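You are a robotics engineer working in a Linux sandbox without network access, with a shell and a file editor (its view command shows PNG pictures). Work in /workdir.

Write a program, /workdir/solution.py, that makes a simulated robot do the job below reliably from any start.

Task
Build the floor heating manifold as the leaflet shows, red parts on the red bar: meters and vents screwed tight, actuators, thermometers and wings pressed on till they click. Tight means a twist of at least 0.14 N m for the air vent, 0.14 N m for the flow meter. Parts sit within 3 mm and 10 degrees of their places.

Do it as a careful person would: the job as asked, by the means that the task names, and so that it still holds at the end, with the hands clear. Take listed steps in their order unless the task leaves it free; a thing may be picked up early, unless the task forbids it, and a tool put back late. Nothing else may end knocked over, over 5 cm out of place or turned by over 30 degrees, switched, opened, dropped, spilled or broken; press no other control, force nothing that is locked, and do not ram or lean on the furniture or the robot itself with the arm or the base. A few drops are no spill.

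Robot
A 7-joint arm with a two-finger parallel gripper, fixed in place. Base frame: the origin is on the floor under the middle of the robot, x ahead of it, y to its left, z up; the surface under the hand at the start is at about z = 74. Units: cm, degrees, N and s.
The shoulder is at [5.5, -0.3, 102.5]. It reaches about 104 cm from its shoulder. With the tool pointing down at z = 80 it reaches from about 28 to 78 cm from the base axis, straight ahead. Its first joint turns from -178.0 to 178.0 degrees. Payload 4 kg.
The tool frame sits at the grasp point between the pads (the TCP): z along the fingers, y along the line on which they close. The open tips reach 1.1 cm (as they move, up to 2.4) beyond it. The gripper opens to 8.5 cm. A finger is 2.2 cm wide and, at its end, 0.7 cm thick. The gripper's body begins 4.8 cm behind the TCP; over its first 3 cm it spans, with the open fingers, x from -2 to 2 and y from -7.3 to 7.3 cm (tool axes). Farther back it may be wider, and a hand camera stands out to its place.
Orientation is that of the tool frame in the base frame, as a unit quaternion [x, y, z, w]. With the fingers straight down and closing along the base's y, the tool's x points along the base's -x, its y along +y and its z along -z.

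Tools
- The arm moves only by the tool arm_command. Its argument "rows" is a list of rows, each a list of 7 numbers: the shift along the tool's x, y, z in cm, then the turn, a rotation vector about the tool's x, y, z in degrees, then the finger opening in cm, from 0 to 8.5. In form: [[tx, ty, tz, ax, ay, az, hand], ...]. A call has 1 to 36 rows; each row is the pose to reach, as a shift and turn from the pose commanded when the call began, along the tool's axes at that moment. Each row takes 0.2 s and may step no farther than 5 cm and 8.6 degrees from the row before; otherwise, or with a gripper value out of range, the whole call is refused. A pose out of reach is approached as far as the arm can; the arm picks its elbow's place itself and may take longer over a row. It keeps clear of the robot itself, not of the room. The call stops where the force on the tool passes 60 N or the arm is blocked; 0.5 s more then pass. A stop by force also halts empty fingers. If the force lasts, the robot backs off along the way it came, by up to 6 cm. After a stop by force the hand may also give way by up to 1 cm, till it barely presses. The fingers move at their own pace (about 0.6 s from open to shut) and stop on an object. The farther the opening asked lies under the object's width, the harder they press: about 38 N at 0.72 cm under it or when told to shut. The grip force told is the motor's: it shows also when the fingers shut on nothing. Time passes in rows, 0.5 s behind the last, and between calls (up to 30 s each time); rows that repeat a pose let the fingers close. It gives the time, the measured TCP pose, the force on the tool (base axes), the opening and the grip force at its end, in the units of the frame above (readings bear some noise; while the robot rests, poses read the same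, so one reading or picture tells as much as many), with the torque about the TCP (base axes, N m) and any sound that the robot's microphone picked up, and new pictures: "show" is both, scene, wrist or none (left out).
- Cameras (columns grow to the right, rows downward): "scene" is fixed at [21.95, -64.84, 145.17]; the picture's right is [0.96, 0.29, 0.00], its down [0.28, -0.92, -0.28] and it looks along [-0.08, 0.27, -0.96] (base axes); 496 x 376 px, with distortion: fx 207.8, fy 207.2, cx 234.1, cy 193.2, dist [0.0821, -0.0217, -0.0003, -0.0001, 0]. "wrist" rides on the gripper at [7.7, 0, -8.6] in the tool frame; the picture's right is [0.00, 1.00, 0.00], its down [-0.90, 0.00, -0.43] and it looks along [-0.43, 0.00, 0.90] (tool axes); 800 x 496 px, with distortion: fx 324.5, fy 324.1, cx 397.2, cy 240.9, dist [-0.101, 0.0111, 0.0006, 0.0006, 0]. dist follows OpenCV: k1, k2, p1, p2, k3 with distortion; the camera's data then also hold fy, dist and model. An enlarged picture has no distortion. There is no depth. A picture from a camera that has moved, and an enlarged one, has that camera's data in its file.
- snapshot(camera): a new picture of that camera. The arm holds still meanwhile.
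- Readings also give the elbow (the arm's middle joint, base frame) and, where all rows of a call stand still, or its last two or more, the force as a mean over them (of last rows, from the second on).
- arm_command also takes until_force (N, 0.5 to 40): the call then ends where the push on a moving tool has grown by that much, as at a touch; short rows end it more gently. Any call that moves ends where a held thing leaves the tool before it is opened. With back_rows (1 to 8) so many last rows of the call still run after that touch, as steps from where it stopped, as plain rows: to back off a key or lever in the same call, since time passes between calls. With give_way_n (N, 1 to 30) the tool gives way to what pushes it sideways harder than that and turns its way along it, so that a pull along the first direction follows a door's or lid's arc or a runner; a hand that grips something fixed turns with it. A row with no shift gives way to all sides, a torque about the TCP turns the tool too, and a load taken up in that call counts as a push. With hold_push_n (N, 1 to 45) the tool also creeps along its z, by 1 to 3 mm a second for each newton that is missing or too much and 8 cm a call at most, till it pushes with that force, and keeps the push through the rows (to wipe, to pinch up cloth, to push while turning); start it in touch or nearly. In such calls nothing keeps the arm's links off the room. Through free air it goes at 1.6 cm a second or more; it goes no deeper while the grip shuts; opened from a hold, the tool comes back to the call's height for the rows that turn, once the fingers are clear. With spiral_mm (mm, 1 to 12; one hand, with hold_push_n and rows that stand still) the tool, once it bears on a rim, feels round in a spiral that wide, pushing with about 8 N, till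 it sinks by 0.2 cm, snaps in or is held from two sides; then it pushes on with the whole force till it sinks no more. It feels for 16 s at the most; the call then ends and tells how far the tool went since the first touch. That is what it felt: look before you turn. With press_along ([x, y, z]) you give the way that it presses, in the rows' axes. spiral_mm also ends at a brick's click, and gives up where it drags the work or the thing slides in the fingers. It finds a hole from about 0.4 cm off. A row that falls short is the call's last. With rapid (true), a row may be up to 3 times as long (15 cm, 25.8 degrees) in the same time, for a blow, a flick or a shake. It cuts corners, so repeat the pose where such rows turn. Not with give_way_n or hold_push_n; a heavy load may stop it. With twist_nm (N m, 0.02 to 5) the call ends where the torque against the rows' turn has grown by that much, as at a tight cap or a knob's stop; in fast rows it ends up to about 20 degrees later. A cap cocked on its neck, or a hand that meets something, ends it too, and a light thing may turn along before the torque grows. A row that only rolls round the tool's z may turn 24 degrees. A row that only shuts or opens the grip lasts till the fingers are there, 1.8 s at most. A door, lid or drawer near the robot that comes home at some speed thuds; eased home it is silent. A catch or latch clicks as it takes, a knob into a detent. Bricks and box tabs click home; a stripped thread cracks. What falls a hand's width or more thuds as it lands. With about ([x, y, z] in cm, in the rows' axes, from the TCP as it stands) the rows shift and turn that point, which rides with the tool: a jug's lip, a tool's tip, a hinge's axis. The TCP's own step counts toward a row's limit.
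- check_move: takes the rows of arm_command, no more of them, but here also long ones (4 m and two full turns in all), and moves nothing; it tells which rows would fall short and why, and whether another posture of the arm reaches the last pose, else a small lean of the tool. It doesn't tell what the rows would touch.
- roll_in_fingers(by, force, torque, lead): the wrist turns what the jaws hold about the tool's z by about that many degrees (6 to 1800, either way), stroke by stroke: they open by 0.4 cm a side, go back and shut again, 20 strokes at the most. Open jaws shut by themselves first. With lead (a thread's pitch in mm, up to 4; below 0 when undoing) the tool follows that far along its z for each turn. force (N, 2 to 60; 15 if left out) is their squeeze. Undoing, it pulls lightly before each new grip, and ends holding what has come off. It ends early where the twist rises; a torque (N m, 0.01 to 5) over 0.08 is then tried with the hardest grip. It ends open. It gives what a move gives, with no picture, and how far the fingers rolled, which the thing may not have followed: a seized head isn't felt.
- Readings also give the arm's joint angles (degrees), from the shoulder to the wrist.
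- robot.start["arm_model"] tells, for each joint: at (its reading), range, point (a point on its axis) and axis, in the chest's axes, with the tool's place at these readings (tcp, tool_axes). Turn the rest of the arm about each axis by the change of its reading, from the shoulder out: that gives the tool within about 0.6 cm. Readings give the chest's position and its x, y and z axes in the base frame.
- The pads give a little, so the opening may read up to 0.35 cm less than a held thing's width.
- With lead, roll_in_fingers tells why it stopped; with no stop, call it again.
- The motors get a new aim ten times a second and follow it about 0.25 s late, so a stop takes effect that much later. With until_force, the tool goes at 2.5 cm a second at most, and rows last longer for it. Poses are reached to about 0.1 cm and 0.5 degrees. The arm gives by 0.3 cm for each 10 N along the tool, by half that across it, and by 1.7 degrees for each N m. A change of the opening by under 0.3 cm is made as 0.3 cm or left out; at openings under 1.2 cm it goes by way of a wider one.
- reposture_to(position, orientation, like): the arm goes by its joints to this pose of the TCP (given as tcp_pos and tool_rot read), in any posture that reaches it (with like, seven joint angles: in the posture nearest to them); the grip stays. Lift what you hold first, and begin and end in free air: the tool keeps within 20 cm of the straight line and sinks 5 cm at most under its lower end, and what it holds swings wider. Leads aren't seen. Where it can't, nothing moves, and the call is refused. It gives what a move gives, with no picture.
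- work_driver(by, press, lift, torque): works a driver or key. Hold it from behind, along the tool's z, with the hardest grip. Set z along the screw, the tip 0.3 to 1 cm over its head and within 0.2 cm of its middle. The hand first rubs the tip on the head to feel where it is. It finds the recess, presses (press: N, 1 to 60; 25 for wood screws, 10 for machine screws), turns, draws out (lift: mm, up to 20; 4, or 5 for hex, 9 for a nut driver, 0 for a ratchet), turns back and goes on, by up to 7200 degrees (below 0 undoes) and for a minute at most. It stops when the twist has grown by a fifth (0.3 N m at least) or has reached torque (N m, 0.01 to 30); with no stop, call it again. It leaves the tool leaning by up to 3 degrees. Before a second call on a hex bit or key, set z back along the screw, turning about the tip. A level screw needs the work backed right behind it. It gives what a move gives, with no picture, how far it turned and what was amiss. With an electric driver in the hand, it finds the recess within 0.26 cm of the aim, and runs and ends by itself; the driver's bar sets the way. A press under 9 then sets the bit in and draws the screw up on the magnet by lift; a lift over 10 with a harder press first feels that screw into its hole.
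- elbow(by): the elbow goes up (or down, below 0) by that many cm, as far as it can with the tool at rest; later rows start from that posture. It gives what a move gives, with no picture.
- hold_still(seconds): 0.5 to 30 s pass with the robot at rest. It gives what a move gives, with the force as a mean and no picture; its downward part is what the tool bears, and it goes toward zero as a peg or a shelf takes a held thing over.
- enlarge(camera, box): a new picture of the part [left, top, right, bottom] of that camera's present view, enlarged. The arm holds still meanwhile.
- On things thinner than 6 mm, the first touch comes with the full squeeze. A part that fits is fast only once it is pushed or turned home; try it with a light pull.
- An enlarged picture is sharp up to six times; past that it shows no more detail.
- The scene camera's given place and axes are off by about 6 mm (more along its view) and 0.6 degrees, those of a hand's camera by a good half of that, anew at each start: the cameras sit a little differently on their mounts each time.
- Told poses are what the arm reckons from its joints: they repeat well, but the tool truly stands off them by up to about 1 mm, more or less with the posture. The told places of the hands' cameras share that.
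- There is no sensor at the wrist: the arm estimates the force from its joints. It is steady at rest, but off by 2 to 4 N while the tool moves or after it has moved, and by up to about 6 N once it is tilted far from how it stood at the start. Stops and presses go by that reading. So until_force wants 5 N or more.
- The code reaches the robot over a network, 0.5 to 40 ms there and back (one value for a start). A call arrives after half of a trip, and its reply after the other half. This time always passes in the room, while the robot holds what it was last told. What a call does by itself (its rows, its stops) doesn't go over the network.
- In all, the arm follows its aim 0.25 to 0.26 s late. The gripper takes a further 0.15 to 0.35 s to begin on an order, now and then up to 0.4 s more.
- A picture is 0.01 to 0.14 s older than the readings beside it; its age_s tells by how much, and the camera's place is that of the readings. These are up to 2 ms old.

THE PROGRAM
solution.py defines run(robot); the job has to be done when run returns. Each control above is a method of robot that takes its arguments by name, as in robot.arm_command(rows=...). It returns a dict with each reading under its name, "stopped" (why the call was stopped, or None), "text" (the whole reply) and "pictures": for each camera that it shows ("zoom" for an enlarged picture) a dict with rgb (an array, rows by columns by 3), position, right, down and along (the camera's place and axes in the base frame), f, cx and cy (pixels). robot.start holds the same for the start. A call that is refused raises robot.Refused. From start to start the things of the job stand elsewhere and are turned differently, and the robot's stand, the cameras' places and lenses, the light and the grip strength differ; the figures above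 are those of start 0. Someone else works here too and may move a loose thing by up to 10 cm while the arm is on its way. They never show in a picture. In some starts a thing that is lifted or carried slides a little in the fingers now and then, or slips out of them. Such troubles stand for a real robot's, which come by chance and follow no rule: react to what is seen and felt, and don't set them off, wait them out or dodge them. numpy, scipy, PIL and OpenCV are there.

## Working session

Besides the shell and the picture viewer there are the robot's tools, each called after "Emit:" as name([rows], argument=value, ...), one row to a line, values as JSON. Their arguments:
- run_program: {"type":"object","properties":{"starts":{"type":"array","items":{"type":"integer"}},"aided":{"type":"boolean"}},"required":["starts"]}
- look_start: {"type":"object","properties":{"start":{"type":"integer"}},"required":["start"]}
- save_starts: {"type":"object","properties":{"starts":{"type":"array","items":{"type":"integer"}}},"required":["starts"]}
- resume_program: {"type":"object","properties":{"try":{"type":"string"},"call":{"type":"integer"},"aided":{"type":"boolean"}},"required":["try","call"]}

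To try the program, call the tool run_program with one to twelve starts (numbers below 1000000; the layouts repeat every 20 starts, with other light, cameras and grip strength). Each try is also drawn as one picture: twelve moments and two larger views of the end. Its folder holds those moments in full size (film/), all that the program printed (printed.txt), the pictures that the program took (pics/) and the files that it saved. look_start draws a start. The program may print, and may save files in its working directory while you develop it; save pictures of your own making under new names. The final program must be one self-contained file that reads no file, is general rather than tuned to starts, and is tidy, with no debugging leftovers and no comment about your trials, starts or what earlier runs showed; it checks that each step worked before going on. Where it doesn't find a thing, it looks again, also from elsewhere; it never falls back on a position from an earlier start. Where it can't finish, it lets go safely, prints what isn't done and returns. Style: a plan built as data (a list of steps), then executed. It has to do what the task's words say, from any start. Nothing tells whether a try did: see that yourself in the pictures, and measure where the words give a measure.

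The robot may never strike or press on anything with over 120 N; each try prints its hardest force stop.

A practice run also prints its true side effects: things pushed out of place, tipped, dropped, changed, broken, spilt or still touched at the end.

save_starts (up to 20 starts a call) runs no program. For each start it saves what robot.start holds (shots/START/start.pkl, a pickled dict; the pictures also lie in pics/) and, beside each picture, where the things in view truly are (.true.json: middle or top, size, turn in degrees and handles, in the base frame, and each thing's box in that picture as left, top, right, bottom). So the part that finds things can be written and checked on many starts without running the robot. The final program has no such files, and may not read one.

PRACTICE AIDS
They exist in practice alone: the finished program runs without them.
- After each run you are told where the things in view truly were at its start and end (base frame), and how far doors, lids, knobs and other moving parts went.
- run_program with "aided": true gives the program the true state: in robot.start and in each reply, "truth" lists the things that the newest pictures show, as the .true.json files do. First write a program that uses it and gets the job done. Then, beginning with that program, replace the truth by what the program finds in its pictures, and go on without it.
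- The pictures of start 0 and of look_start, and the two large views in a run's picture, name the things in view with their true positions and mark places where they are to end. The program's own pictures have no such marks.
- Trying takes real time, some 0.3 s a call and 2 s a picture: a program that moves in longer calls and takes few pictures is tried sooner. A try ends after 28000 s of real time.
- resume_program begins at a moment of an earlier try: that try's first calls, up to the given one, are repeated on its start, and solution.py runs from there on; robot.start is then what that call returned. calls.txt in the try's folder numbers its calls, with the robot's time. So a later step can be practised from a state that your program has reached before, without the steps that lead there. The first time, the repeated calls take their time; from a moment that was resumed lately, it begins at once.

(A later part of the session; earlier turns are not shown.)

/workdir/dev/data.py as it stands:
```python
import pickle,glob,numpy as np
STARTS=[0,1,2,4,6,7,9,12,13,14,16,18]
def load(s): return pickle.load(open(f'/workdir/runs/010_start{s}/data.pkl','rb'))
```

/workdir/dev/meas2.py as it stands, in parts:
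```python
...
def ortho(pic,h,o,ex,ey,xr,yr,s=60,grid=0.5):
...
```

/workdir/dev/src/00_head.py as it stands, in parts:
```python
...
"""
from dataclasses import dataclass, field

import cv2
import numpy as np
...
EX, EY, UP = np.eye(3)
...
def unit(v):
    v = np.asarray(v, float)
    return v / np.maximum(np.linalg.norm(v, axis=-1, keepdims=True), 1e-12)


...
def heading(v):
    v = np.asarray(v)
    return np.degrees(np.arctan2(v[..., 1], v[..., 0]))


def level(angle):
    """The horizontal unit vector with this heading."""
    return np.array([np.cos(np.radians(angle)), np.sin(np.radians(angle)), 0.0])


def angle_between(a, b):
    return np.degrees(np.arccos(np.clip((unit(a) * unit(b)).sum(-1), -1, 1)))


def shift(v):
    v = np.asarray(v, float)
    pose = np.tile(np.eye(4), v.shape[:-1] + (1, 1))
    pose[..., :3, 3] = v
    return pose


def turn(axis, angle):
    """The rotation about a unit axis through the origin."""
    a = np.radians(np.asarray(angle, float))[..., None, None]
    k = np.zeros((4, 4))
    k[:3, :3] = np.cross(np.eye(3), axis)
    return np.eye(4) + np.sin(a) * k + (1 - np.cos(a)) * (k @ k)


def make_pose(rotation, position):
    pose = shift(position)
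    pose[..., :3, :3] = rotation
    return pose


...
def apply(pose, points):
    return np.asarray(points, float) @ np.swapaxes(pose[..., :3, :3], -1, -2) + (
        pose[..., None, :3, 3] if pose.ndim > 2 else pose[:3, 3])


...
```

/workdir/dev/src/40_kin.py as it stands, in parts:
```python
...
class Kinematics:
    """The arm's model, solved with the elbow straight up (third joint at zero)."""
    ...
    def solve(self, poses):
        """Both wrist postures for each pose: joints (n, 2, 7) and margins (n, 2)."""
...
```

View /workdir/v/a.png

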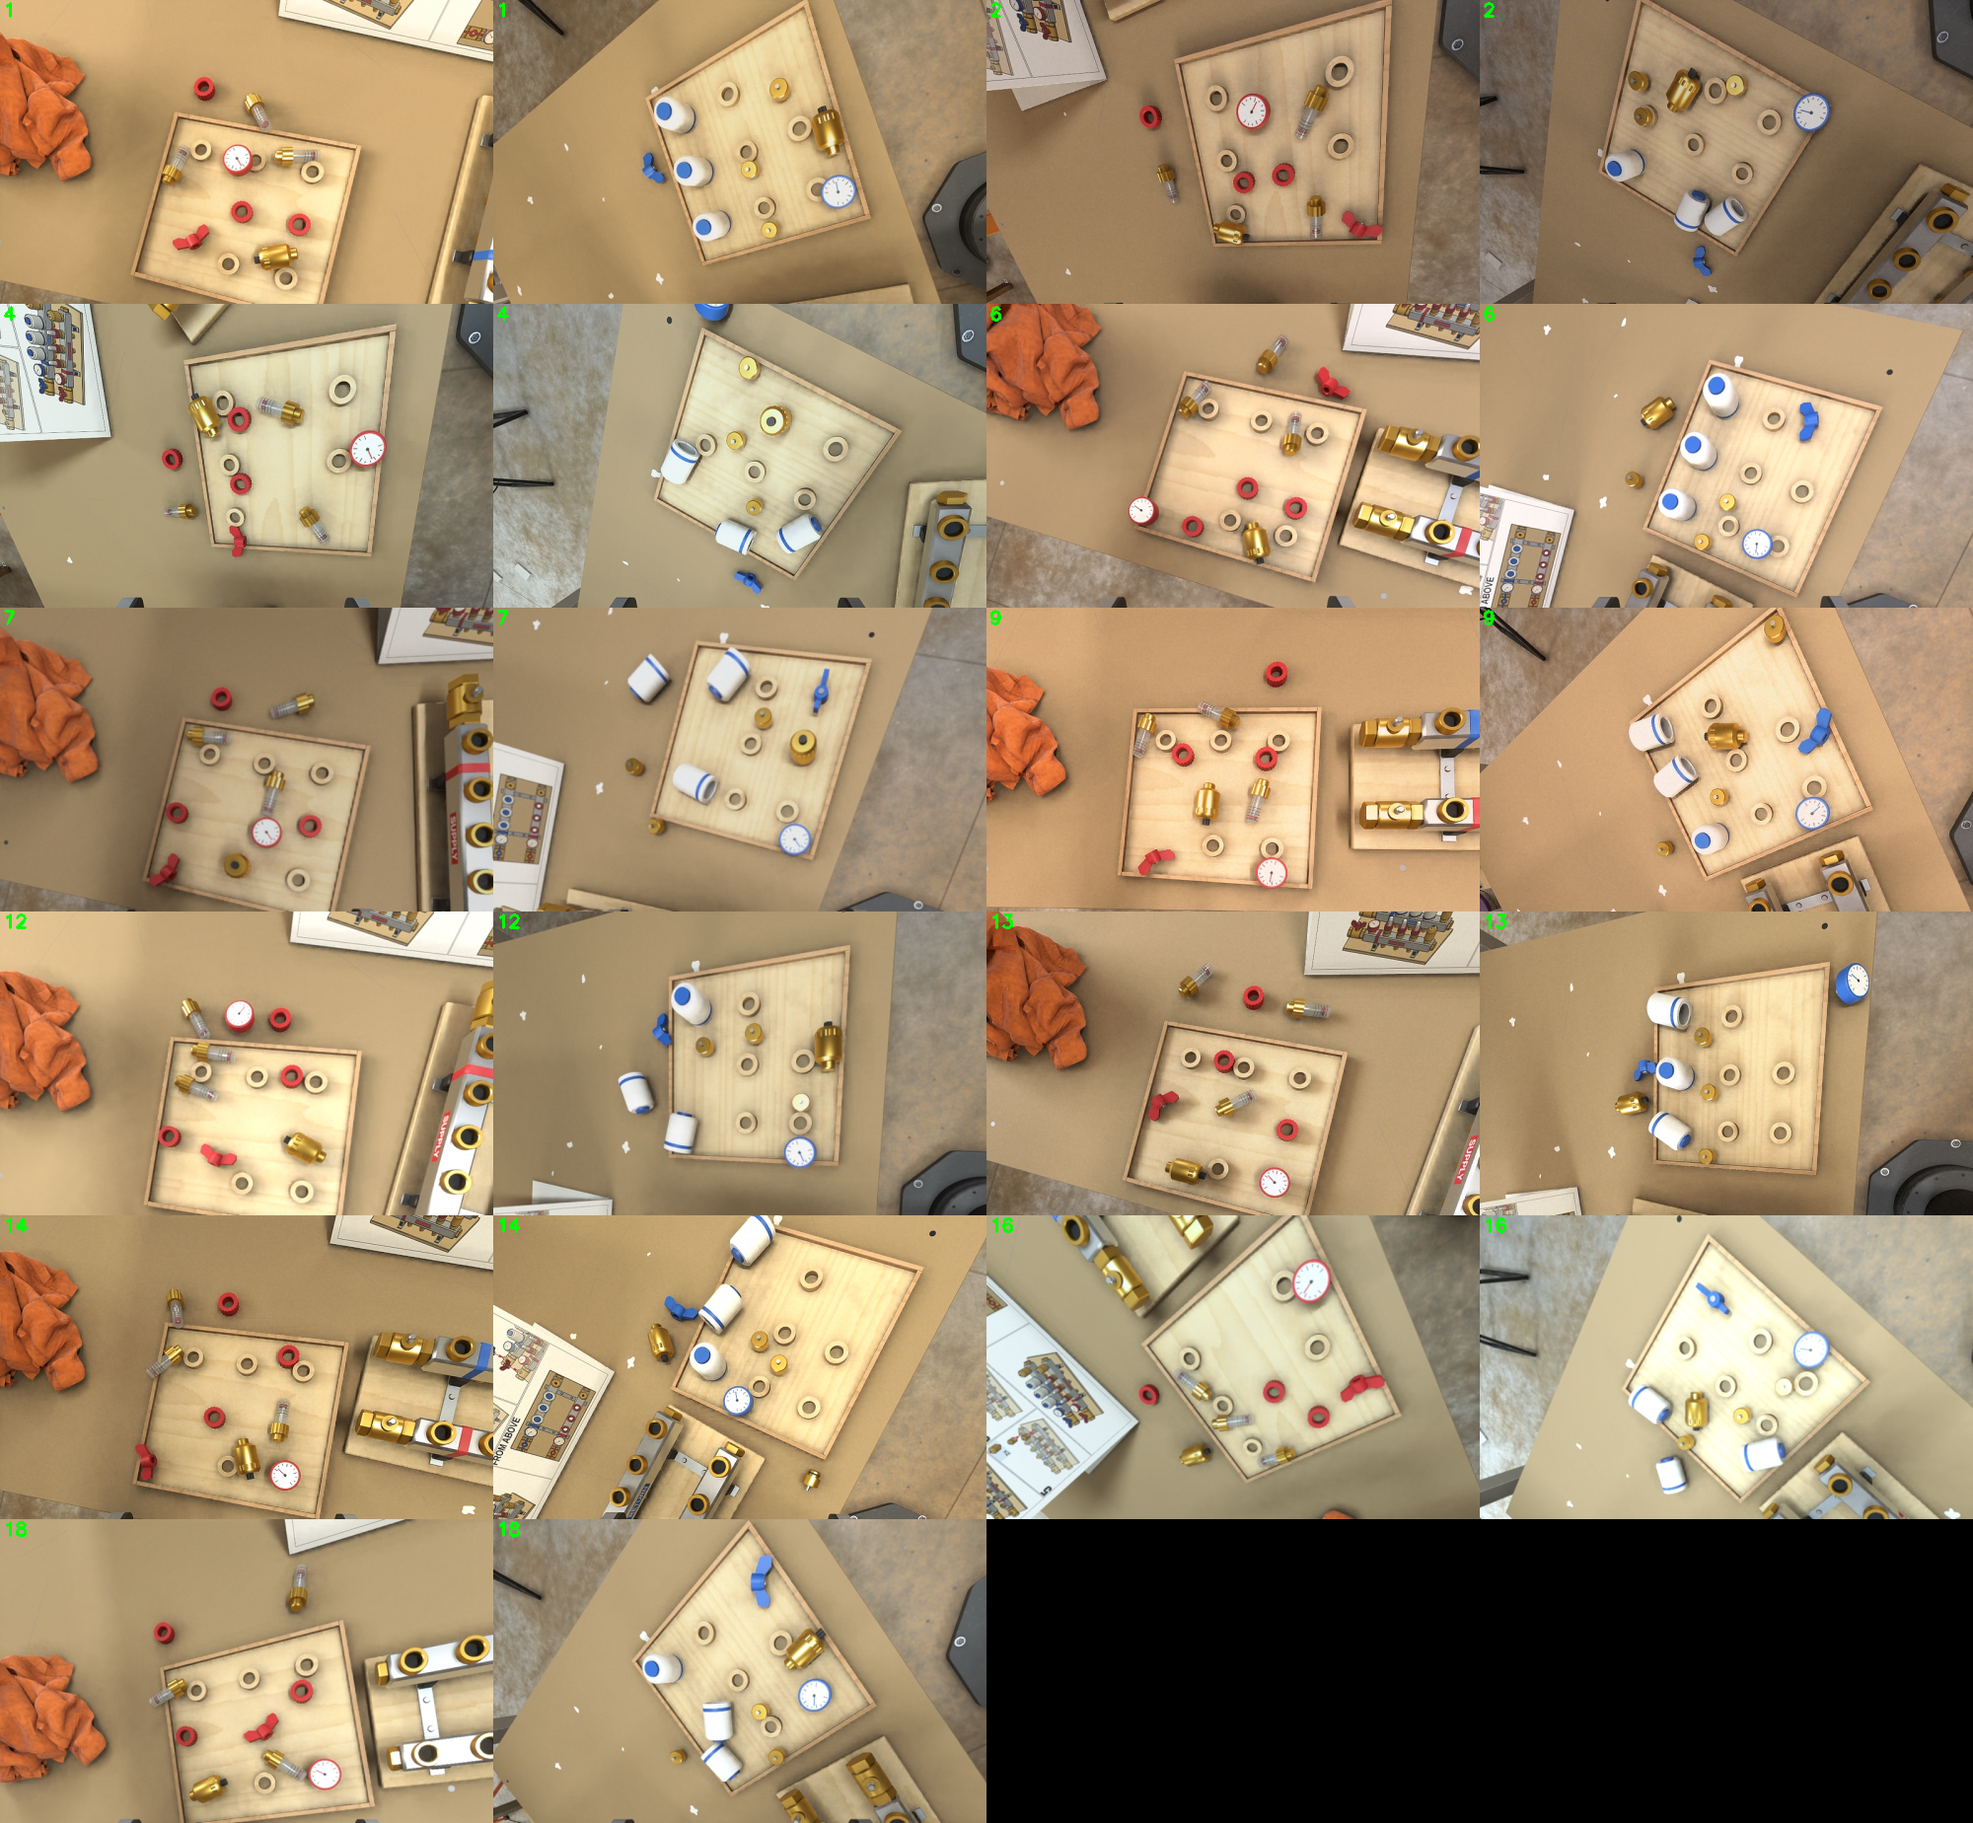

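```bash
cd /workdir; tail -n 45 runs/009_start5/solution.py | cut -c1-220; python3 - <<'E'
import pickle,cv2,numpy as np
D=pickle.load(open('runs/005_start5/data.pkl','rb'))
print([d['tag'] for d in D['data']])
E
```

```text
def zoomat(robot,a,P,half=3.0):
    R=a.R; c=a.p+R@[7.7,0,-8.6]; pic=dict(position=c,right=R@[0,1,0],down=R@[-.9026,0,-.4305],along=R@[-.4305,0,.9026],cx=397,cy=241,f=324.5,fy=324.1,dist=[-.101,.011])
    u,v=proj(pic,P); w=max(67,half*324/np.linalg.norm(np.array(P)-c)*1.6); h=w*0.62
    u=np.clip(u,w,800-w); v=np.clip(v,h,496-h)
    return robot.enlarge(camera='wrist',box=[int(u-w),int(v-h),int(u+w),int(v+h)])['pictures']['zoom']
MY=np.radians(-88.264); EX=np.array([np.cos(MY),np.sin(MY),0]); EY=np.array([-np.sin(MY),np.cos(MY),0])
def port(x,y): return np.array([53.32,-9.76,81.8])+x*EX+y*EY
def pick(robot,a,kin,xy,z0,dia,tipz,yaw,tilt=0):
    R=down(yaw,tilt); p=np.array([xy[0],xy[1],z0+tipz])-R[:,2]*ext(dia)
    a.move([a.p[0],a.p[1],96]); goto(a,kin,np.array([p[0],p[1],92]),R); a.move(g=dia+1.2,hold=3)
    a.move(p+[0,0,2]); a.move(p,step=1); brief('grip',a.move(g=0)); a.move([p[0],p[1],94])
    return p-np.array([xy[0],xy[1],z0])
def carry(robot,a,kin,P,off,yaw,above=1.5):
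    R=down(yaw); goto(a,kin,np.array([P[0],P[1],94]),R); a.move(P+off+[0,0,above],hold=1)
def brief(tag,r):
    extra=[l for l in r['text'].split('\n') if not l.startswith(('joint','elbow','chest','tool_rot','time_s','tcp_pos','ft_','finger_gap','grasp_force','mean'))]
    print(tag,r['time_s'],r['tcp_pos'],'F',r['ft_force'],'T',r['ft_torque'],'g',r['finger_gap'],r['grasp_force'],'j7',r['joint angles'][6],'|',' '.join(extra)[:170])
def spin(robot,a,deg,g,rate=23,**kw):
    n=int(np.ceil(abs(deg)/rate)); r=robot.arm_command(rows=[[0,0,0,0,0,deg*(k+1)/n,g] for k in range(n)],**kw); a.last=r; a.sync(); a.g=g; return r
def brief(tag,r):
    extra=[l[:48] for l in r['text'].split('\n') if not l.startswith(('joint','elbow','chest','tool_rot','time_s','tcp_pos','ft_','finger_gap','grasp_force','mean'))]
    print(tag,r['time_s'],r['tcp_pos'],'F',r['ft_force'],'T',r['ft_torque'][2],'g',r['finger_gap'],r['grasp_force'],'j3,7',r['joint angles'][2],r['joint angles'][6],'|',' ; '.join(extra))
def screw(robot,a,dia,n):
    for i in range(n):
        a.move(g=dia+0.8); j=a.last['joint angles'][6]
        r=spin(robot,a,j-140,dia+0.8); brief('back',a.move(g=0))
        r=spin(robot,a,280,0,hold_push_n=5,twist_nm=0.3); brief('stroke',r)
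        if r['stopped']: break
def run(robot):
    a=Arm(robot); kin=Kin(robot.start)
    off=pick(robot,a,kin,(58,24.5),74.6,2.5,1.2,200)
    P=port(0,-5); carry(robot,a,kin,P,off,92)
    brief('down',a.move(P+off-[0,0,1.2],step=0.2,until_force=6)); a.sync()
    screw(robot,a,2.5,7)
    a.move(g=3.3); spin(robot,a,a.last['joint angles'][6]-100,3.3); a.move(g=0); r=robot.hold_still(seconds=0.5); print(r['text'],list(r.keys()))
    for i in range(20): brief('t%d'%i,spin(robot,a,2 if i<4 else 10,0,rate=5))
    a.move(g=3.5); a.move(a.p+[0,0,8]); zoomat(robot,a,P+[0,0,2],4)
    for name,xy,dia,tip,P,h,F,yaw in (('insert',(50.3,-45.3),2.3,1.2,port(0,5),0,20,170),('act',(58,-32.5),4.0,3.0,port(0,5),1.6,40,170)):
        off=pick(robot,a,kin,xy,74.6,dia,tip,yaw); carry(robot,a,kin,P+[0,0,h],off,92,0.8)
        r=a.move(P+off-[0,0,1.2],step=0.3,until_force=6); brief(name+' touch, bottom %.2f'%(r['tcp_pos'][2]-off[2]),r)
        for k in range(7):
            r=a.move(a.p-[0,0,0.3],hold=1); brief(' push %.2f'%(r['tcp_pos'][2]-off[2]),r)
            if r['ft_force'][2]>F: break
        a.move(np.array(a.last['tcp_pos'])); a.move(g=dia+1); a.move(a.p+[0,0,8]); zoomat(robot,a,P+[0,0,2],4)
    print('.'*3000)
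[('man', 0, 88), ('man', 90, 88), ('man', -90, 88), ('man', 180, 55), ('man', 0, 65), ('man', 90, 55), ('man', -90, 55), ('flow meter', np.float64(162.89986652846557), 45, {'name': 'flow meter', 'centre': [58.0, 24.5, 77.7], 'size': [2.5, 2.5, 6.1], 'yaw': -90.0, 'tilt': 0, 'foot_top_z': [74.6, 80.7]}), ('flow meter', np.float64(112.89986652846557), 35, {'name': 'flow meter', 'centre': [58.0, 24.5, 77.7], 'size': [2.5, 2.5, 6.1], 'yaw': -90.0, 'tilt': 0, 'foot_top_z': [74.6, 80.7]}), ('air vent', np.float64(174.42418240675502), 45, {'name': 'air vent', 'centre': [39.4, -40.2, 77.4], 'size': [3.2, 3.2, 5.7], 'yaw': -142.0, 'tilt': 0, 'foot_top_z': [74.6, 80.3]}), ('air vent', np.float64(224.42418240675502), 35, {'name': 'air vent', 'centre': [39.4, -40.2, 77.4], 'size': [3.2, 3.2, 5.7], 'yaw': -142.0, 'tilt': 0, 'foot_top_z': [74.6, 80.3]}), ('valve actuator', np.float64(190.73613540145897), 45, {'name': 'valve actuator', 'centre': [58.0, -32.5, 77.4], 'size': [4.0, 4.0, 5.6], 'yaw': -90.0, 'tilt': 0, 'foot_top_z': [74.6, 80.2]}), ('valve actuator', np.float64(240.73613540145897), 35, {'name': 'valve actuator', 'centre': [58.0, -32.5, 77.4], 'size': [4.0, 4.0, 5.6], 'yaw': -90.0, 'tilt': 0, 'foot_top_z': [74.6, 80.2]}), ('valve insert', np.float64(177.99391330496059), 45, {'name': 'valve insert', 'centre': [50.3, -45.3, 76.0], 'size': [2.3, 2.3, 2.9], 'yaw': 99.0, 'tilt': 0, 'foot_top_z': [74.6, 77.5]}), ('pipe thermometer', np.float64(168.6104596659652), 45, {'name': 'pipe thermometer', 'centre': [39.6, 21.6, 76.0], 'size': [4.0, 4.0, 2.8], 'yaw': 14.0, 'tilt': 0, 'foot_top_z': [74.6, 77.4]}), ('pipe thermometer', np.float64(118.61045966596521), 35, {'name': 'pipe thermometer', 'centre': [39.6, 21.6, 76.0], 'size': [4.0, 4.0, 2.8], 'yaw': 14.0, 'tilt': 0, 'foot_top_z': [74.6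, 77.4]}), ('locking ring', np.float64(162.27332212034986), 45, {'name': 'locking ring', 'centre': [45.9, 18.8, 75.2], 'size': [3.0, 2.9, 1.3], 'yaw': 96.0, 'tilt': 0, 'foot_top_z': [74.6, 75.9]}), ('locking ring', np.float64(112.27332212034986), 35, {'name': 'locking ring', 'centre': [45.9, 18.8, 75.2], 'size': [3.0, 2.9, 1.3], 'yaw': 96.0, 'tilt': 0, 'foot_top_z': [74.6, 75.9]}), ('valve wing', np.float64(186.4474735186659), 45, {'name': 'valve wing', 'centre': [67.4, -44.7, 74.9], 'size': [5.4, 1.9, 2.3], 'yaw': 114.0, 'tilt': 101, 'foot_top_z': [73.3, 76.5]}), ('valve actuator', np.float64(171.6264684024443), 45, {'name': 'valve actuator', 'centre': [44.7, -50.3, 76.6], 'size': [4.0, 4.0, 5.6], 'yaw': 77.0, 'tilt': 90, 'foot_top_z': [74.6, 78.6]})]
```

```bash
cd /workdir; python3 - <<'E'
import sys; sys.path.insert(0,'dev')
from data import *; import cv2
D=pickle.load(open('runs/005_start5/data.pkl','rb'))
ims=[cv2.resize(d['pic']['rgb'][...,::-1],(480,300),interpolation=cv2.INTER_AREA) for d in D['data'][7:]]
ims=[i[:,90:390] for i in ims]
for s in (7,16):
    E=load(s); t=[t for t in E['truth'] if t['name']=='valve wing'][0]; print(t)
    for d in E['data']:
        if d['tag'][0]=='survey' and d['tag'][1]==-1 and len(ims)<18:
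            p=d['pic']; q=np.array([p['right'],p['down'],p['along']])@(np.array(t['centre'])-p['position']); u,v=p['cx']+p['f']*q[0]/q[2],p['cy']+p['f']*q[1]/q[2]
            ims.append(cv2.warpAffine(p['rgb'][...,::-1].copy(),np.array([[3.,0,150-3*u],[0,3,150-3*v]]),(300,300),flags=cv2.INTER_CUBIC))
cv2.imwrite('v/a.png',np.vstack([np.hstack(ims[k:k+6]) for k in range(0,18,6)]))
E
```

```text
{'name': 'valve wing', 'centre': [-1.4, -61.4, 75.7], 'size': [5.4, 1.9, 2.3], 'yaw': -131.0, 'tilt': 0, 'foot_top_z': [74.6, 76.9]}
{'name': 'valve wing', 'centre': [-3.9, -71.8, 75.7], 'size': [5.4, 1.9, 2.3], 'yaw': -135.0, 'tilt': 0, 'foot_top_z': [74.6, 76.9]}
```

View /workdir/v/a.png

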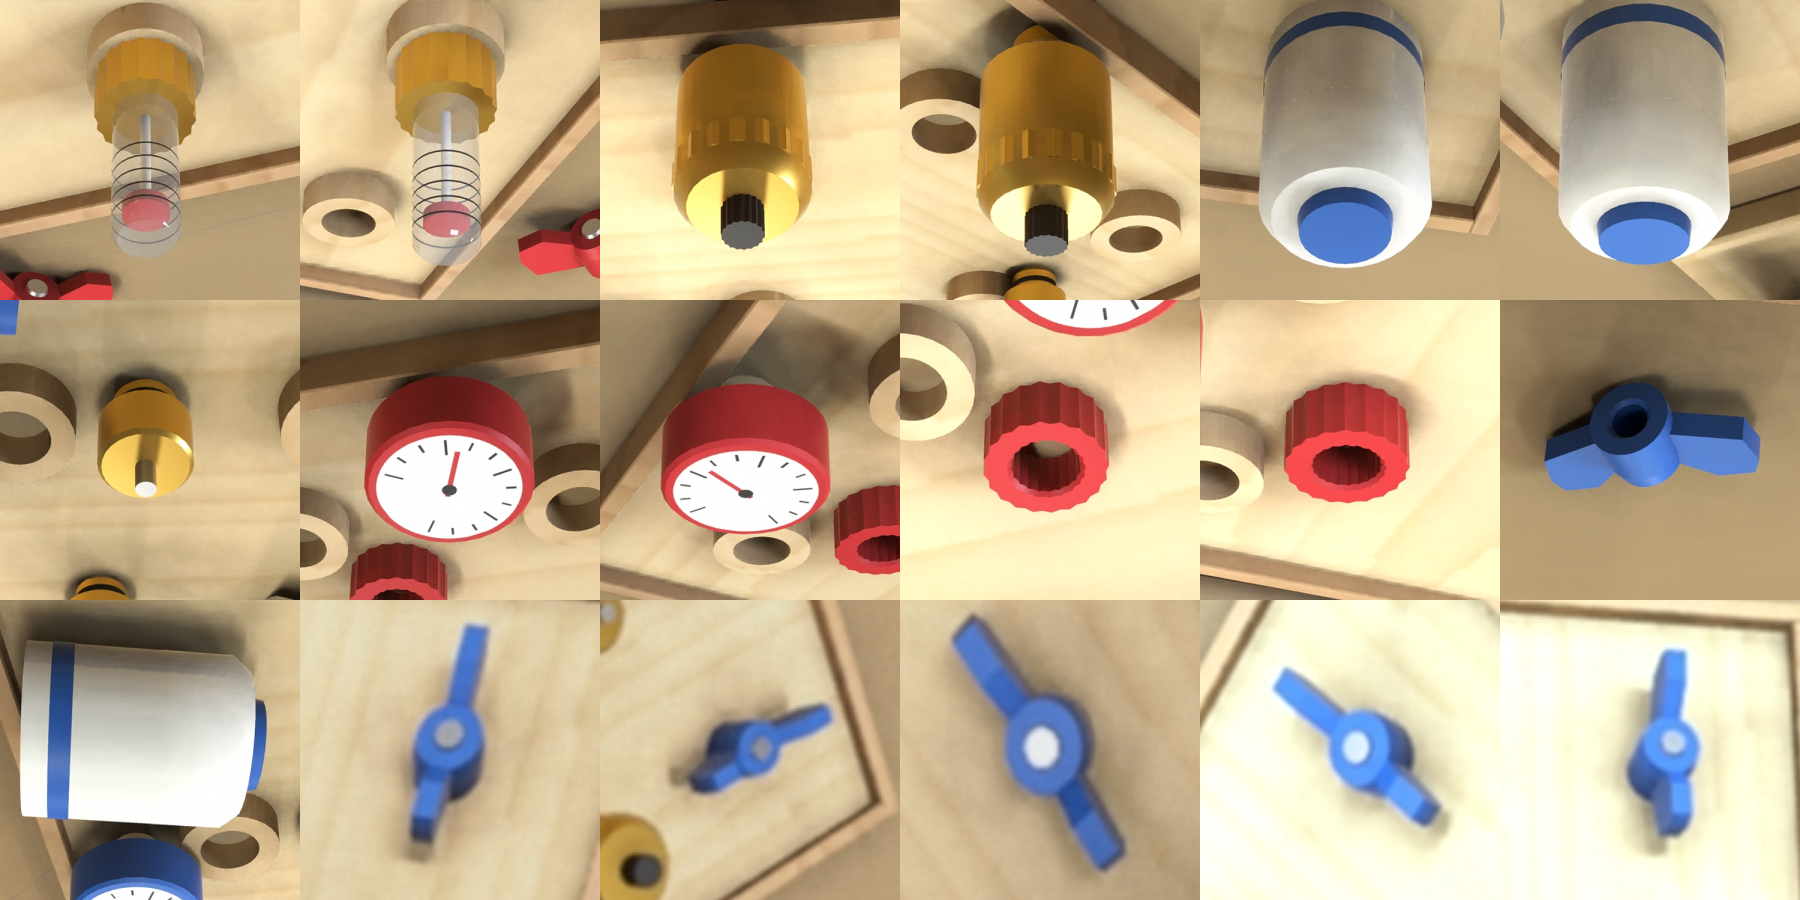

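```bash
cd /workdir; cat > dev/src/10_solid.py <<'E'
# ---------------------------------------------------------------------------------------------
# Solid models
# ---------------------------------------------------------------------------------------------

WOOD, RED, BLUE, BRASS, WHITE, GLASS, DARK, STEEL, UNSEEN = range(9)


def spaced(a, b, step):
    """Evenly spaced points between two ends, the ends left out."""
    count = max(1, round(np.linalg.norm(np.subtract(b, a)) / step))
    return a + np.multiply.outer((np.arange(count) + 0.5) / count, np.subtract(b, a))


class Lathe:
    """A turned piece: rows of radius, height and the colour of the face up to the next row."""

    def __init__(self, profile, at=(0, 0)):
        self.at = np.r_[at, 0.0]
        self.r, self.z = np.array([row[:2] for row in profile], float).T
        self.colours = np.array([row[2] for row in profile[:-1]])
        self.centre = self.at + UP * (self.z.min() + self.z.max()) / 2
        self.radius = np.hypot(self.r.max(), np.ptp(self.z) / 2)

    def hit(self, origins, rays):
        """The distance along each ray to this piece (infinite for a miss) and its colour there."""
        x, y, z = (origins - self.at).T[..., None]
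        dx, dy, dz = rays.T[..., None]
        dz = np.where(np.abs(dz) < 1e-4, 1e-4, dz)
        r, dr = self.r[:-1], np.diff(self.r)
        t, dt = (self.z[:-1] - z) / dz, np.diff(self.z) / dz
        x, y, dx, dy = x + t * dx, y + t * dy, dt * dx, dt * dy
        a, b = dx * dx + dy * dy - dr * dr + 1e-12, x * dx + y * dy - r * dr
        square = b * b - a * (x * x + y * y - r * r)
        s = (np.multiply.outer([-1, 1], np.sqrt(np.abs(square))) - b) / a
        t = t + s * dt
        t = np.where((square >= 0) & (s >= 0) & (s <= 1) & (t > 0), t, np.inf).min(0)
        return t.min(1), self.colours[t.argmin(1)]

    def circle(self, r, z, step):
        a = np.linspace(0, 2 * np.pi, max(8, round(2 * np.pi * r / step)), endpoint=False)
        out = np.c_[np.cos(a), np.sin(a), 0 * a]
        return self.at + r * out + z * UP, np.cross(UP, out)

    def lines(self, eye, step):
        """Points and tangents of the lines that may show as edges from there."""
        lines = [self.circle(r, z, step) for r, z in zip(self.r, self.z) if r > 0]
        eye = eye - self.at
        for r, z, dr, dz in zip(self.r, self.z, np.diff(self.r), np.diff(self.z)):
            grazing = (r + dr * (eye[2] - z) / dz) / (np.hypot(*eye[:2]) + 1e-6) if dz else 1
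            for side in (1, -1) if abs(grazing) < 1 else ():
                out = level(heading(eye) + side * np.degrees(np.arccos(grazing)))
                low, along = self.at + r * out + z * UP, dr * out + dz * UP
                points = spaced(low, low + along, step)
                lines.append((points, np.tile(unit(along), (len(points), 1))))
        return lines

    def skin(self, step):
        rows = np.c_[self.r, self.z]
        rings = np.vstack([rows] + [spaced(a, b, step) for a, b in zip(rows, rows[1:])])
        return np.vstack([self.circle(r, z, step)[0] for r, z in rings])


class Prism:
    """A convex outline, drawn out along a vector."""

    def __init__(self, outline, along, colour):
        self.outline, self.along = np.array(outline, float), np.array(along, float)
        self.colour = colour
        self.corners = np.vstack([self.outline, self.outline + self.along])
        self.centre = self.corners.mean(0)
        self.radius = np.linalg.norm(self.corners - self.centre, axis=1).max()
        self.sides = np.roll(self.outline, -1, 0) - self.outline
        face = np.cross(self.sides[0], self.sides[1])
        normals = unit(np.vstack([np.cross(self.sides, self.along), face, face]))
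        anchors = np.vstack([self.outline, self.outline[0], self.outline[0] + self.along])
        self.normals = normals * np.sign(((anchors - self.centre) * normals).sum(1))[:, None]
        self.offsets = (anchors * self.normals).sum(1)

    def hit(self, origins, rays):
        rate = rays @ self.normals.T + 1e-12
        t = (self.offsets - origins @ self.normals.T) / rate
        enter, leave = np.where(rate < 0, t, 0).max(1), np.where(rate > 0, t, np.inf).min(1)
        return np.where(enter < leave, enter, np.inf), np.full(len(rays), self.colour)

    def lines(self, eye, step):
        starts = np.vstack([self.corners, self.outline])
        runs = np.vstack([self.sides, self.sides, np.tile(self.along, (len(self.sides), 1))])
        lines = [(spaced(start, start + run, step), unit(run)) for start, run in zip(starts, runs)]
        return [(points, np.tile(tangent, (len(points), 1))) for points, tangent in lines]

    def skin(self, step):
        rim = np.vstack([self.outline] + [spaced(a, a + side, step)
                                          for a, side in zip(self.outline, self.sides)])
        first, normal = self.outline[0], self.normals[-1]
        axes = np.array([unit(self.sides[0]), np.cross(normal, unit(self.sides[0]))])
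        flat = (self.outline - first) @ axes.T
        grid = np.meshgrid(*[spaced(a, b, step) for a, b in zip(flat.min(0), flat.max(0))])
        face = first + np.stack(grid, -1).reshape(-1, 2) @ axes
        face = face[(face @ self.normals.T - self.offsets).max(1) < 1e-6]
        depths = np.vstack([0 * self.along, spaced(0 * self.along, self.along, step), self.along])
        return np.vstack([face, face + self.along, (rim[:, None] + depths).reshape(-1, 3)])


def box(x, y, z, colour):
    return Prism([(x[i], y[j], z[0]) for i, j in ((0, 0), (1, 0), (1, 1), (0, 1))],
                 (0, 0, z[1] - z[0]), colour)


class Shape:
    """A rigid thing made of pieces; `grain` is the spacing of the points that stand for it."""

    def __init__(self, pieces, grain=0.2):
        self.pieces, self.grain = pieces, grain
        self.hull = np.vstack([piece.skin(3 * grain) for piece in pieces])
        self.centre = (self.hull.min(0) + self.hull.max(0)) / 2
        self.radius = np.linalg.norm(self.hull - self.centre, axis=1).max() + 0.05
        self.sprites = {}

    @cached_property
    def skin(self):
        return np.vstack([piece.skin(0.14) for piece in self.pieces]).astype(np.float32)

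    def sprite(self, toward, step):
        """The points and colours that show from this direction, on a grid across it."""
        key = (*np.round(unit(toward) * 10).astype(int), step)
        if key not in self.sprites:
            toward = unit(key[:3])
            right = unit(np.cross(toward, [0.31, 0.52, 0.8]))
            ticks = spaced(-self.radius, self.radius, step)
            grid = np.stack(np.meshgrid(ticks, ticks), -1).reshape(-1, 2)
            origins = self.centre + 2 * self.radius * toward + grid @ [right, np.cross(toward, right)]
            depth, colour, _ = cast([Body(self, np.eye(4))], origins, np.tile(-toward, (len(grid), 1)))
            met = np.isfinite(depth)
            self.sprites[key] = ((origins[met] - depth[met, None] * toward).astype(np.float32),
                                 colour[met].astype(np.int8))
        return self.sprites[key]


@dataclass(eq=False)
class Body:
    shape: Shape
    pose: np.ndarray

    @property
    def centre(self):
        return apply(self.pose, self.shape.centre)

    @property
    def tilt(self):
        return angle_between(self.pose[:3, 2], UP)


def rays_near(thing, origins, rays):
    """The indices of the rays that pass through a thing's bounding sphere."""
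    offset = thing.centre - origins
    return np.flatnonzero((offset ** 2).sum(1) - (offset * rays).sum(1) ** 2 < thing.radius ** 2)


def cast(bodies, origins, rays):
    """What each ray meets first: the distance, the colour and the index of the body."""
    origins = np.broadcast_to(origins, rays.shape)
    depth, colour, owner = np.full(len(rays), np.inf), np.full(len(rays), WOOD), np.full(len(rays), -1)
    for index, body in enumerate(bodies):
        rotation = body.pose[:3, :3]
        starts, runs = (origins - body.pose[:3, 3]) @ rotation, rays @ rotation
        near = rays_near(body.shape, starts, runs)
        for piece in body.shape.pieces if len(near) else ():
            some = near[rays_near(piece, starts[near], runs[near])]
            if len(some):
                t, shade = piece.hit(starts[some], runs[some])
                first = t < depth[some]
                some = some[first]
                depth[some], colour[some], owner[some] = t[first], shade[first], index
    return depth, colour, owner


E
python3 - <<'E'
import re
p='/workdir/dev/src/00_head.py'; s=open(p).read()
s=s.replace("from dataclasses import dataclass, field\n","from dataclasses import dataclass, field\nfrom functools import cached_property, lru_cache\n")
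open(p,'w').write(s)
E
cat > dev/meas4.py <<'E'
import sys; sys.path.insert(0,'dev')
from meas2 import *
V=[d for d in D['data'] if d['tag'][0]=='man']
c,s=np.cos(np.radians(x[3])),np.sin(np.radians(x[3])); ex=np.array([c,s,0]); ey=np.array([-s,c,0]); ez=np.array([0,0,1.])
o=np.array([x[0],x[1],0])
a=ortho(V[0]['pic'],h,o+[0,0,81.0],ex,ey,(-20,15),(-9,9),45,1)
b=ortho(V[3]['pic'],h,o-6.5*ey,ex,ez,(-20,15),(73,86),45,1)
cv2.imwrite('v/a.png',np.vstack([a,b]))
E
python3 dev/meas4.py
```

```text
(no output)
```

View /workdir/v/a.png

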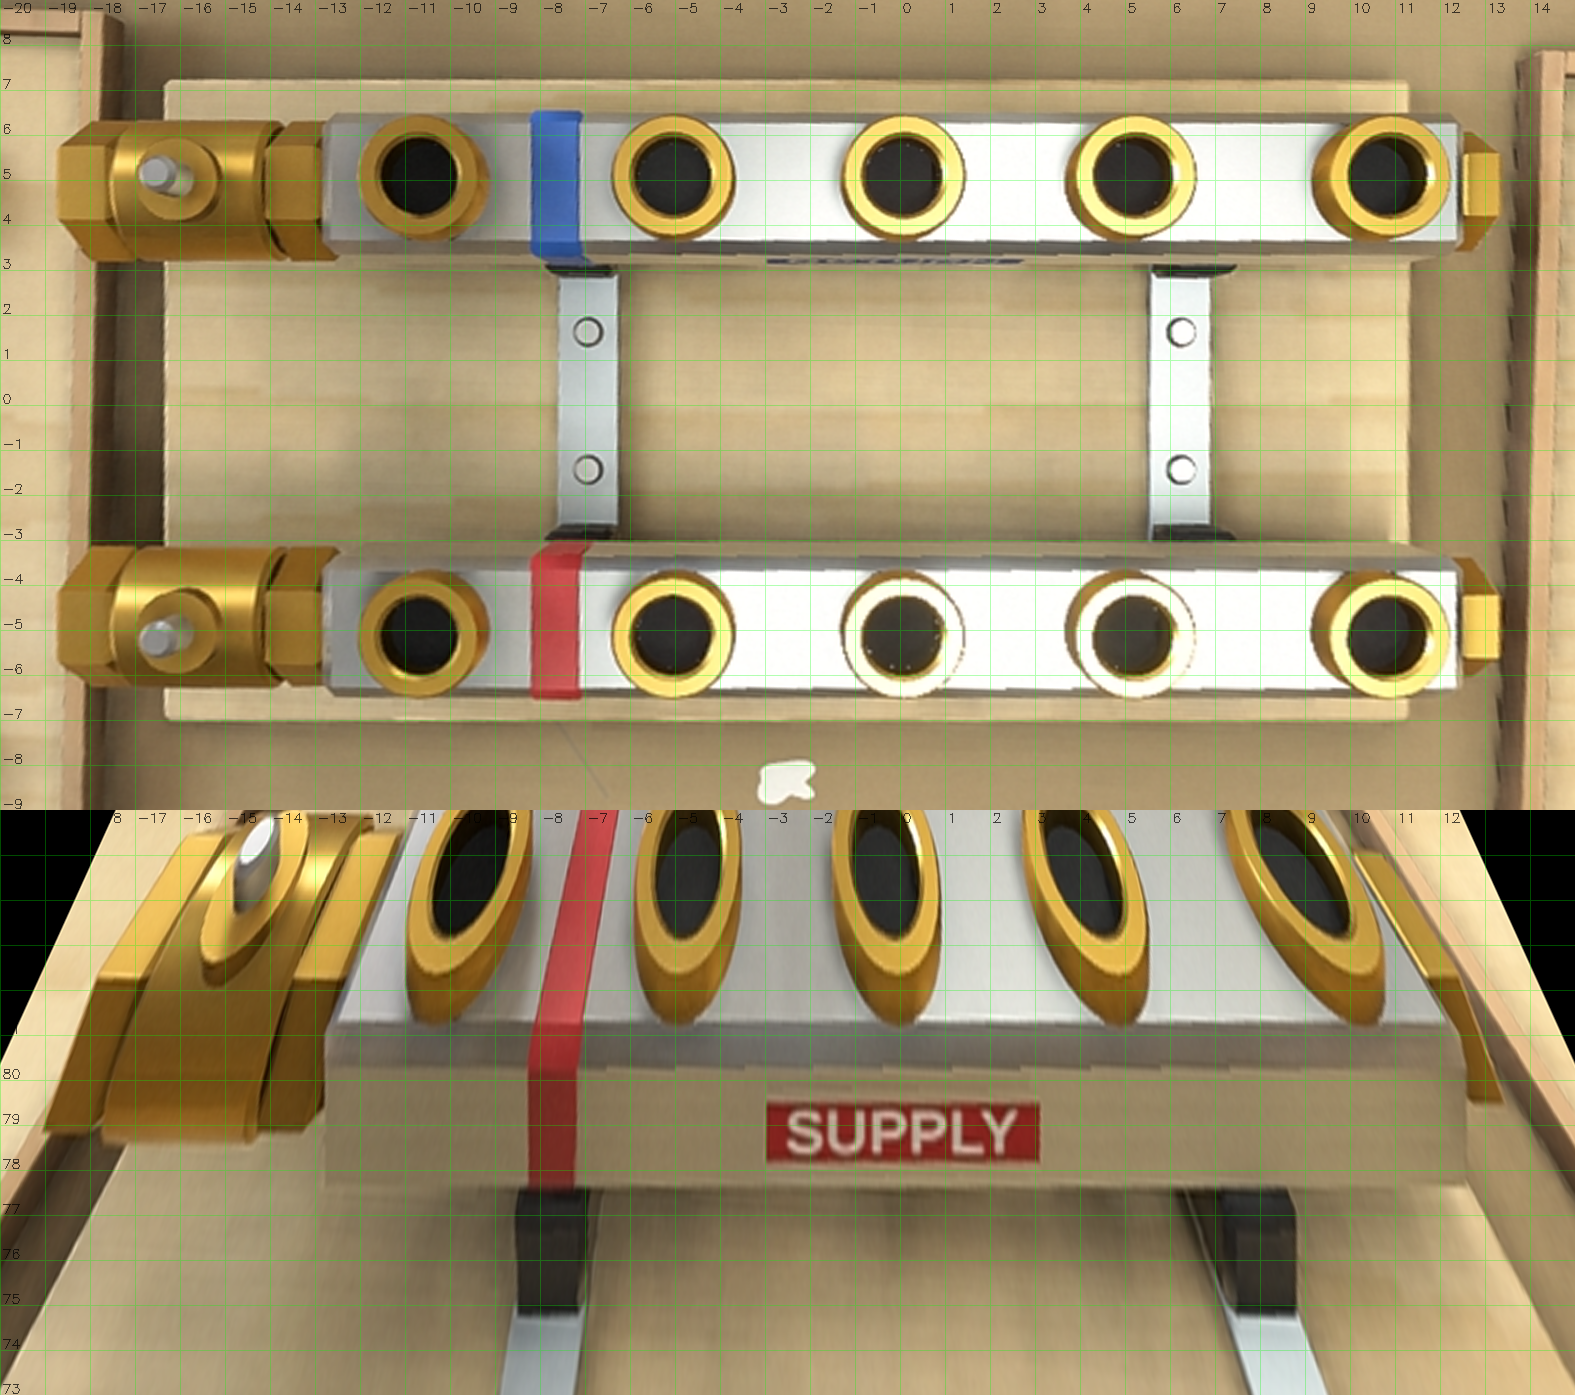

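```bash
cd /workdir; python3 - <<'E'
import sys; sys.path.insert(0,'dev')
from data import *; import cv2
np.set_printoptions(precision=2,suppress=True,linewidth=200)
tiles=[]
for s in STARTS:
    D=load(s); out=[]; H=np.zeros((200,200))
    for d in D['data']:
        if d['tag'][0]!='survey': continue
        l=np.log(cv2.GaussianBlur(d['pic']['rgb'].astype(np.float32),(0,0),0.8)+8); u=l[...,0]-l[...,1]; v=l[...,1]-l[...,2]
        h,_,_=np.histogram2d(u.ravel(),v.ravel(),[np.arange(-.5,1,.01),np.arange(-.5,1,.01)]); h=cv2.GaussianBlur(h,(0,0),1.5); i,j=np.unravel_index(h.argmax(),h.shape); u0,v0=-.495+.01*i,-.495+.01*j
        m=(abs(u-u0)<.02)&(abs(v-v0)<.02)
        out.append('%.2f,%.2f,%3d'%(u0,v0,np.exp(np.median(l[...,1][m]))))
        H+=np.histogram2d((v-v0).ravel(),(u-u0).ravel(),[np.linspace(-1.1,1.3,201),np.linspace(-1.0,1.4,201)])[0]
    print(s,' | '.join(out))
    im=cv2.applyColorMap(np.clip(np.log1p(H[::-1])*26,0,255).astype(np.uint8),cv2.COLORMAP_INFERNO); im=cv2.resize(im,(400,400),interpolation=0)
    for g in np.arange(-1,1.4,.5):
        cv2.line(im,(int((g+1)/2.4*400),0),(int((g+1)/2.4*400),400),(80,80,80)); cv2.line(im,(0,int((1.3-g)/2.4*400)),(400,int((1.3-g)/2.4*400)),(80,80,80))
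    cv2.putText(im,str(s),(3,16),0,0.6,(0,255,0),2); tiles.append(im)
cv2.imwrite('v/a.png',np.vstack([np.hstack(tiles[k:k+4]) for k in range(0,12,4)]))
E
```

```text
0 0.18,0.28,138 | 0.18,0.27,145 | 0.18,0.28,137 | 0.18,0.27,155 | 0.18,0.27,149 | 0.18,0.27,131
1 0.19,0.35,177 | 0.19,0.36,160 | 0.19,0.35,173 | 0.19,0.35,153 | 0.19,0.35,185 | 0.19,0.36,162
2 0.20,0.30,133 | 0.20,0.30,138 | 0.20,0.30,125 | 0.19,0.28,115 | 0.19,0.28,128 | 0.19,0.28,113
4 0.08,0.24,163 | 0.09,0.24,161 | 0.09,0.26,154 | 0.08,0.21,170 | 0.08,0.21,172 | 0.08,0.22,163
6 0.18,0.27,162 | 0.18,0.28,160 | 0.17,0.24,166 | 0.17,0.24,168 | 0.18,0.26,157
7 0.16,0.28,130 | 0.16,0.28,140 | 0.16,0.27,134 | 0.16,0.27,151 | 0.16,0.27,153 | 0.16,0.27,148
9 0.22,0.32,165 | 0.22,0.32,159 | 0.23,0.32,154 | 0.22,0.30,168 | 0.22,0.30,170 | 0.22,0.30,163
12 0.15,0.29,176 | 0.15,0.30,151 | 0.15,0.29,151 | 0.14,0.28,145 | 0.14,0.28,161 | 0.14,0.28,150
13 0.16,0.28,164 | 0.16,0.28,163 | 0.16,0.28,179 | 0.17,0.32,160 | 0.17,0.31,169 | 0.17,0.32,165
14 0.18,0.34,147 | 0.18,0.34,139 | 0.18,0.35,163 | 0.17,0.35,152 | 0.18,0.35,151
16 0.07,0.22,160 | 0.07,0.22,168 | 0.07,0.22,178 | 0.07,0.21,201 | 0.07,0.21,203 | 0.07,0.21,183
18 0.14,0.28,163 | 0.14,0.29,163 | 0.14,0.29,144 | 0.12,0.28,163 | 0.12,0.28,166 | 0.12,0.28,161
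```

View /workdir/v/a.png

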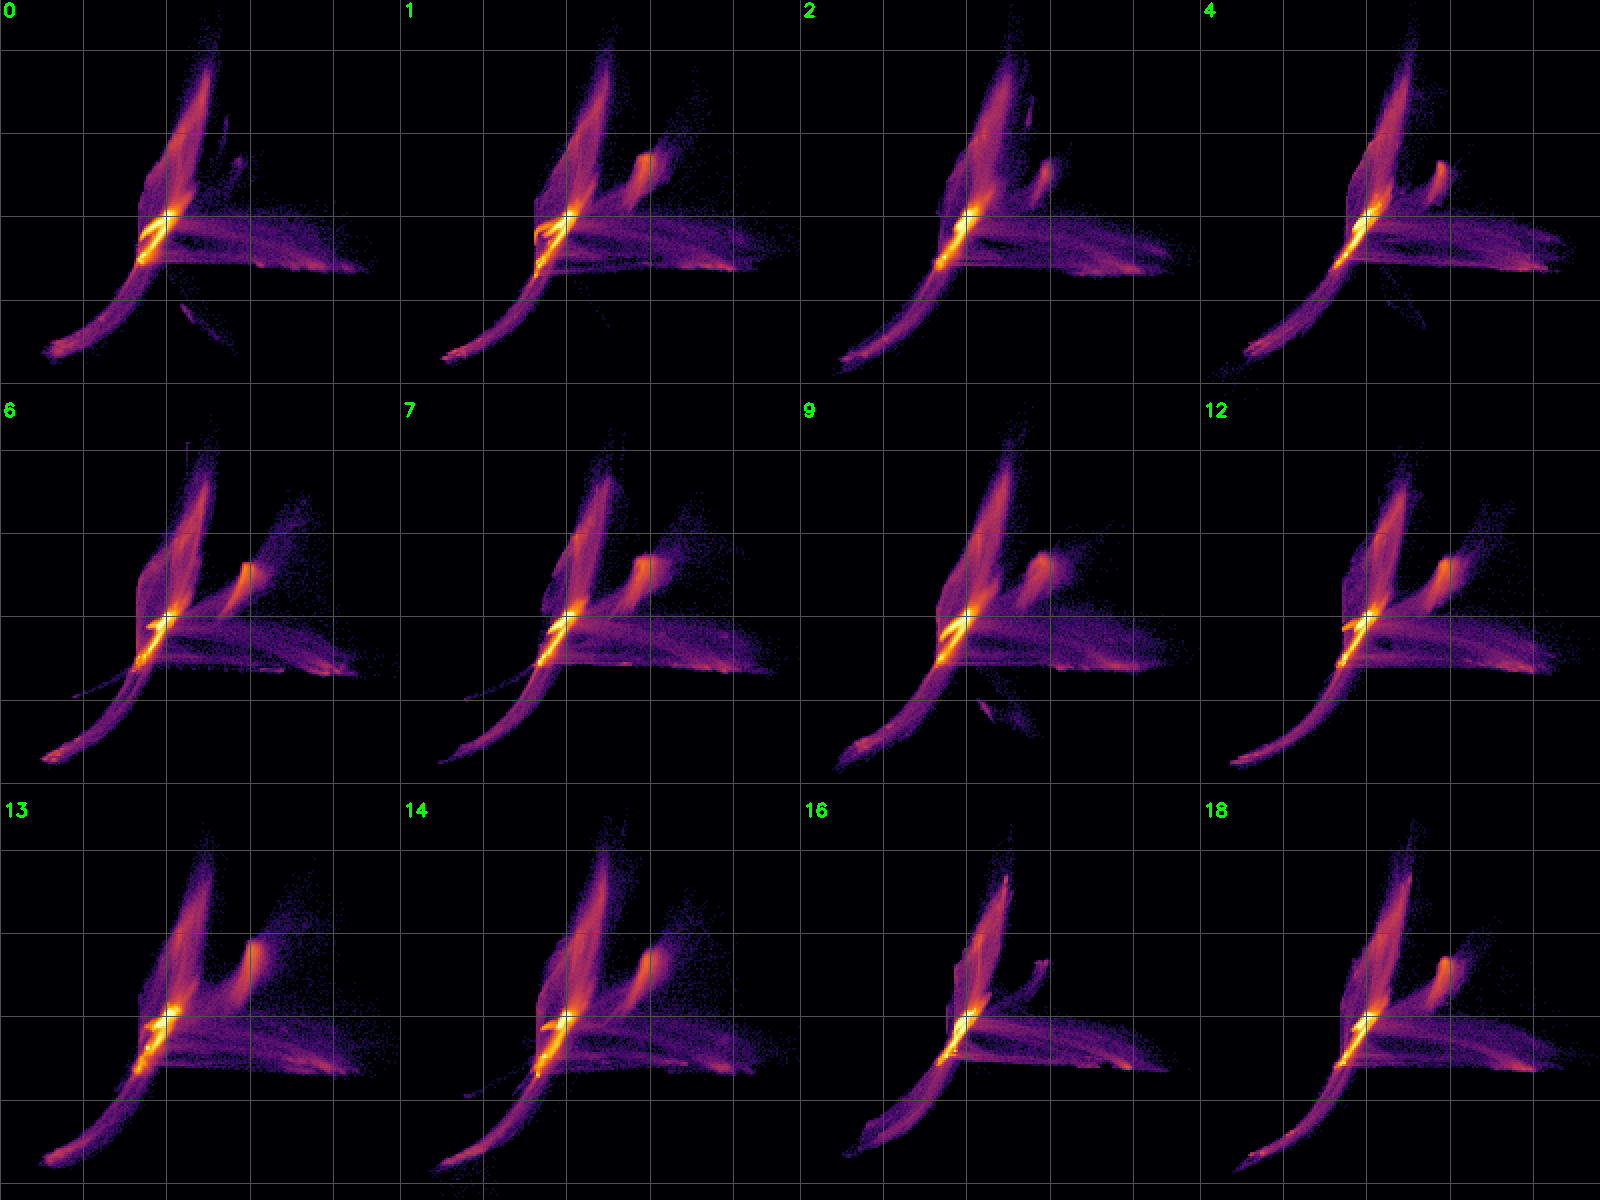

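```bash
cd /workdir; cat > dev/exp_hand.py <<'E'
import pickle
def measured(r): return make_pose(Rotation.from_quat(r['tool_rot']).as_matrix(), r['tcp_pos'])
def run(robot):
    kin=Kinematics(robot.start); r=robot.start; sc=r['pictures']['scene']; data=[]
    P=np.array(sc['position'])+34*np.array(sc['along'])+[4,-5,0]
    base=shift(P)@turn(UP,heading(P))@turn(EY,95)
    for roll,gaps in ((180,(8.5,3.3)),(90,(3.3,)),(0,(3.3,))):
        T=base@turn(UP,roll); J,m=kin.solve(T); b=m[0].argmax(); print(J.round(),m)
        try: r=robot.reposture_to(position=T[:3,3].tolist(),orientation=Rotation.from_matrix(T[:3,:3]).as_quat().tolist(),like=J[0,b].tolist())
        except robot.Refused as e: print(e); continue
        for g in gaps:
            r=robot.arm_command(rows=[[0,0,0,0,0,0,g]]*4)
            data.append(dict(roll=roll,tool=measured(r),gap=r['finger_gap'],pic=robot.enlarge(camera='scene',box=[130,40,360,290])['pictures']['zoom']))
    pickle.dump(data,open('data.pkl','wb'))
E
cat dev/src/00_head.py dev/src/40_kin.py dev/exp_hand.py > solution.py
```

```text
(no output)
```

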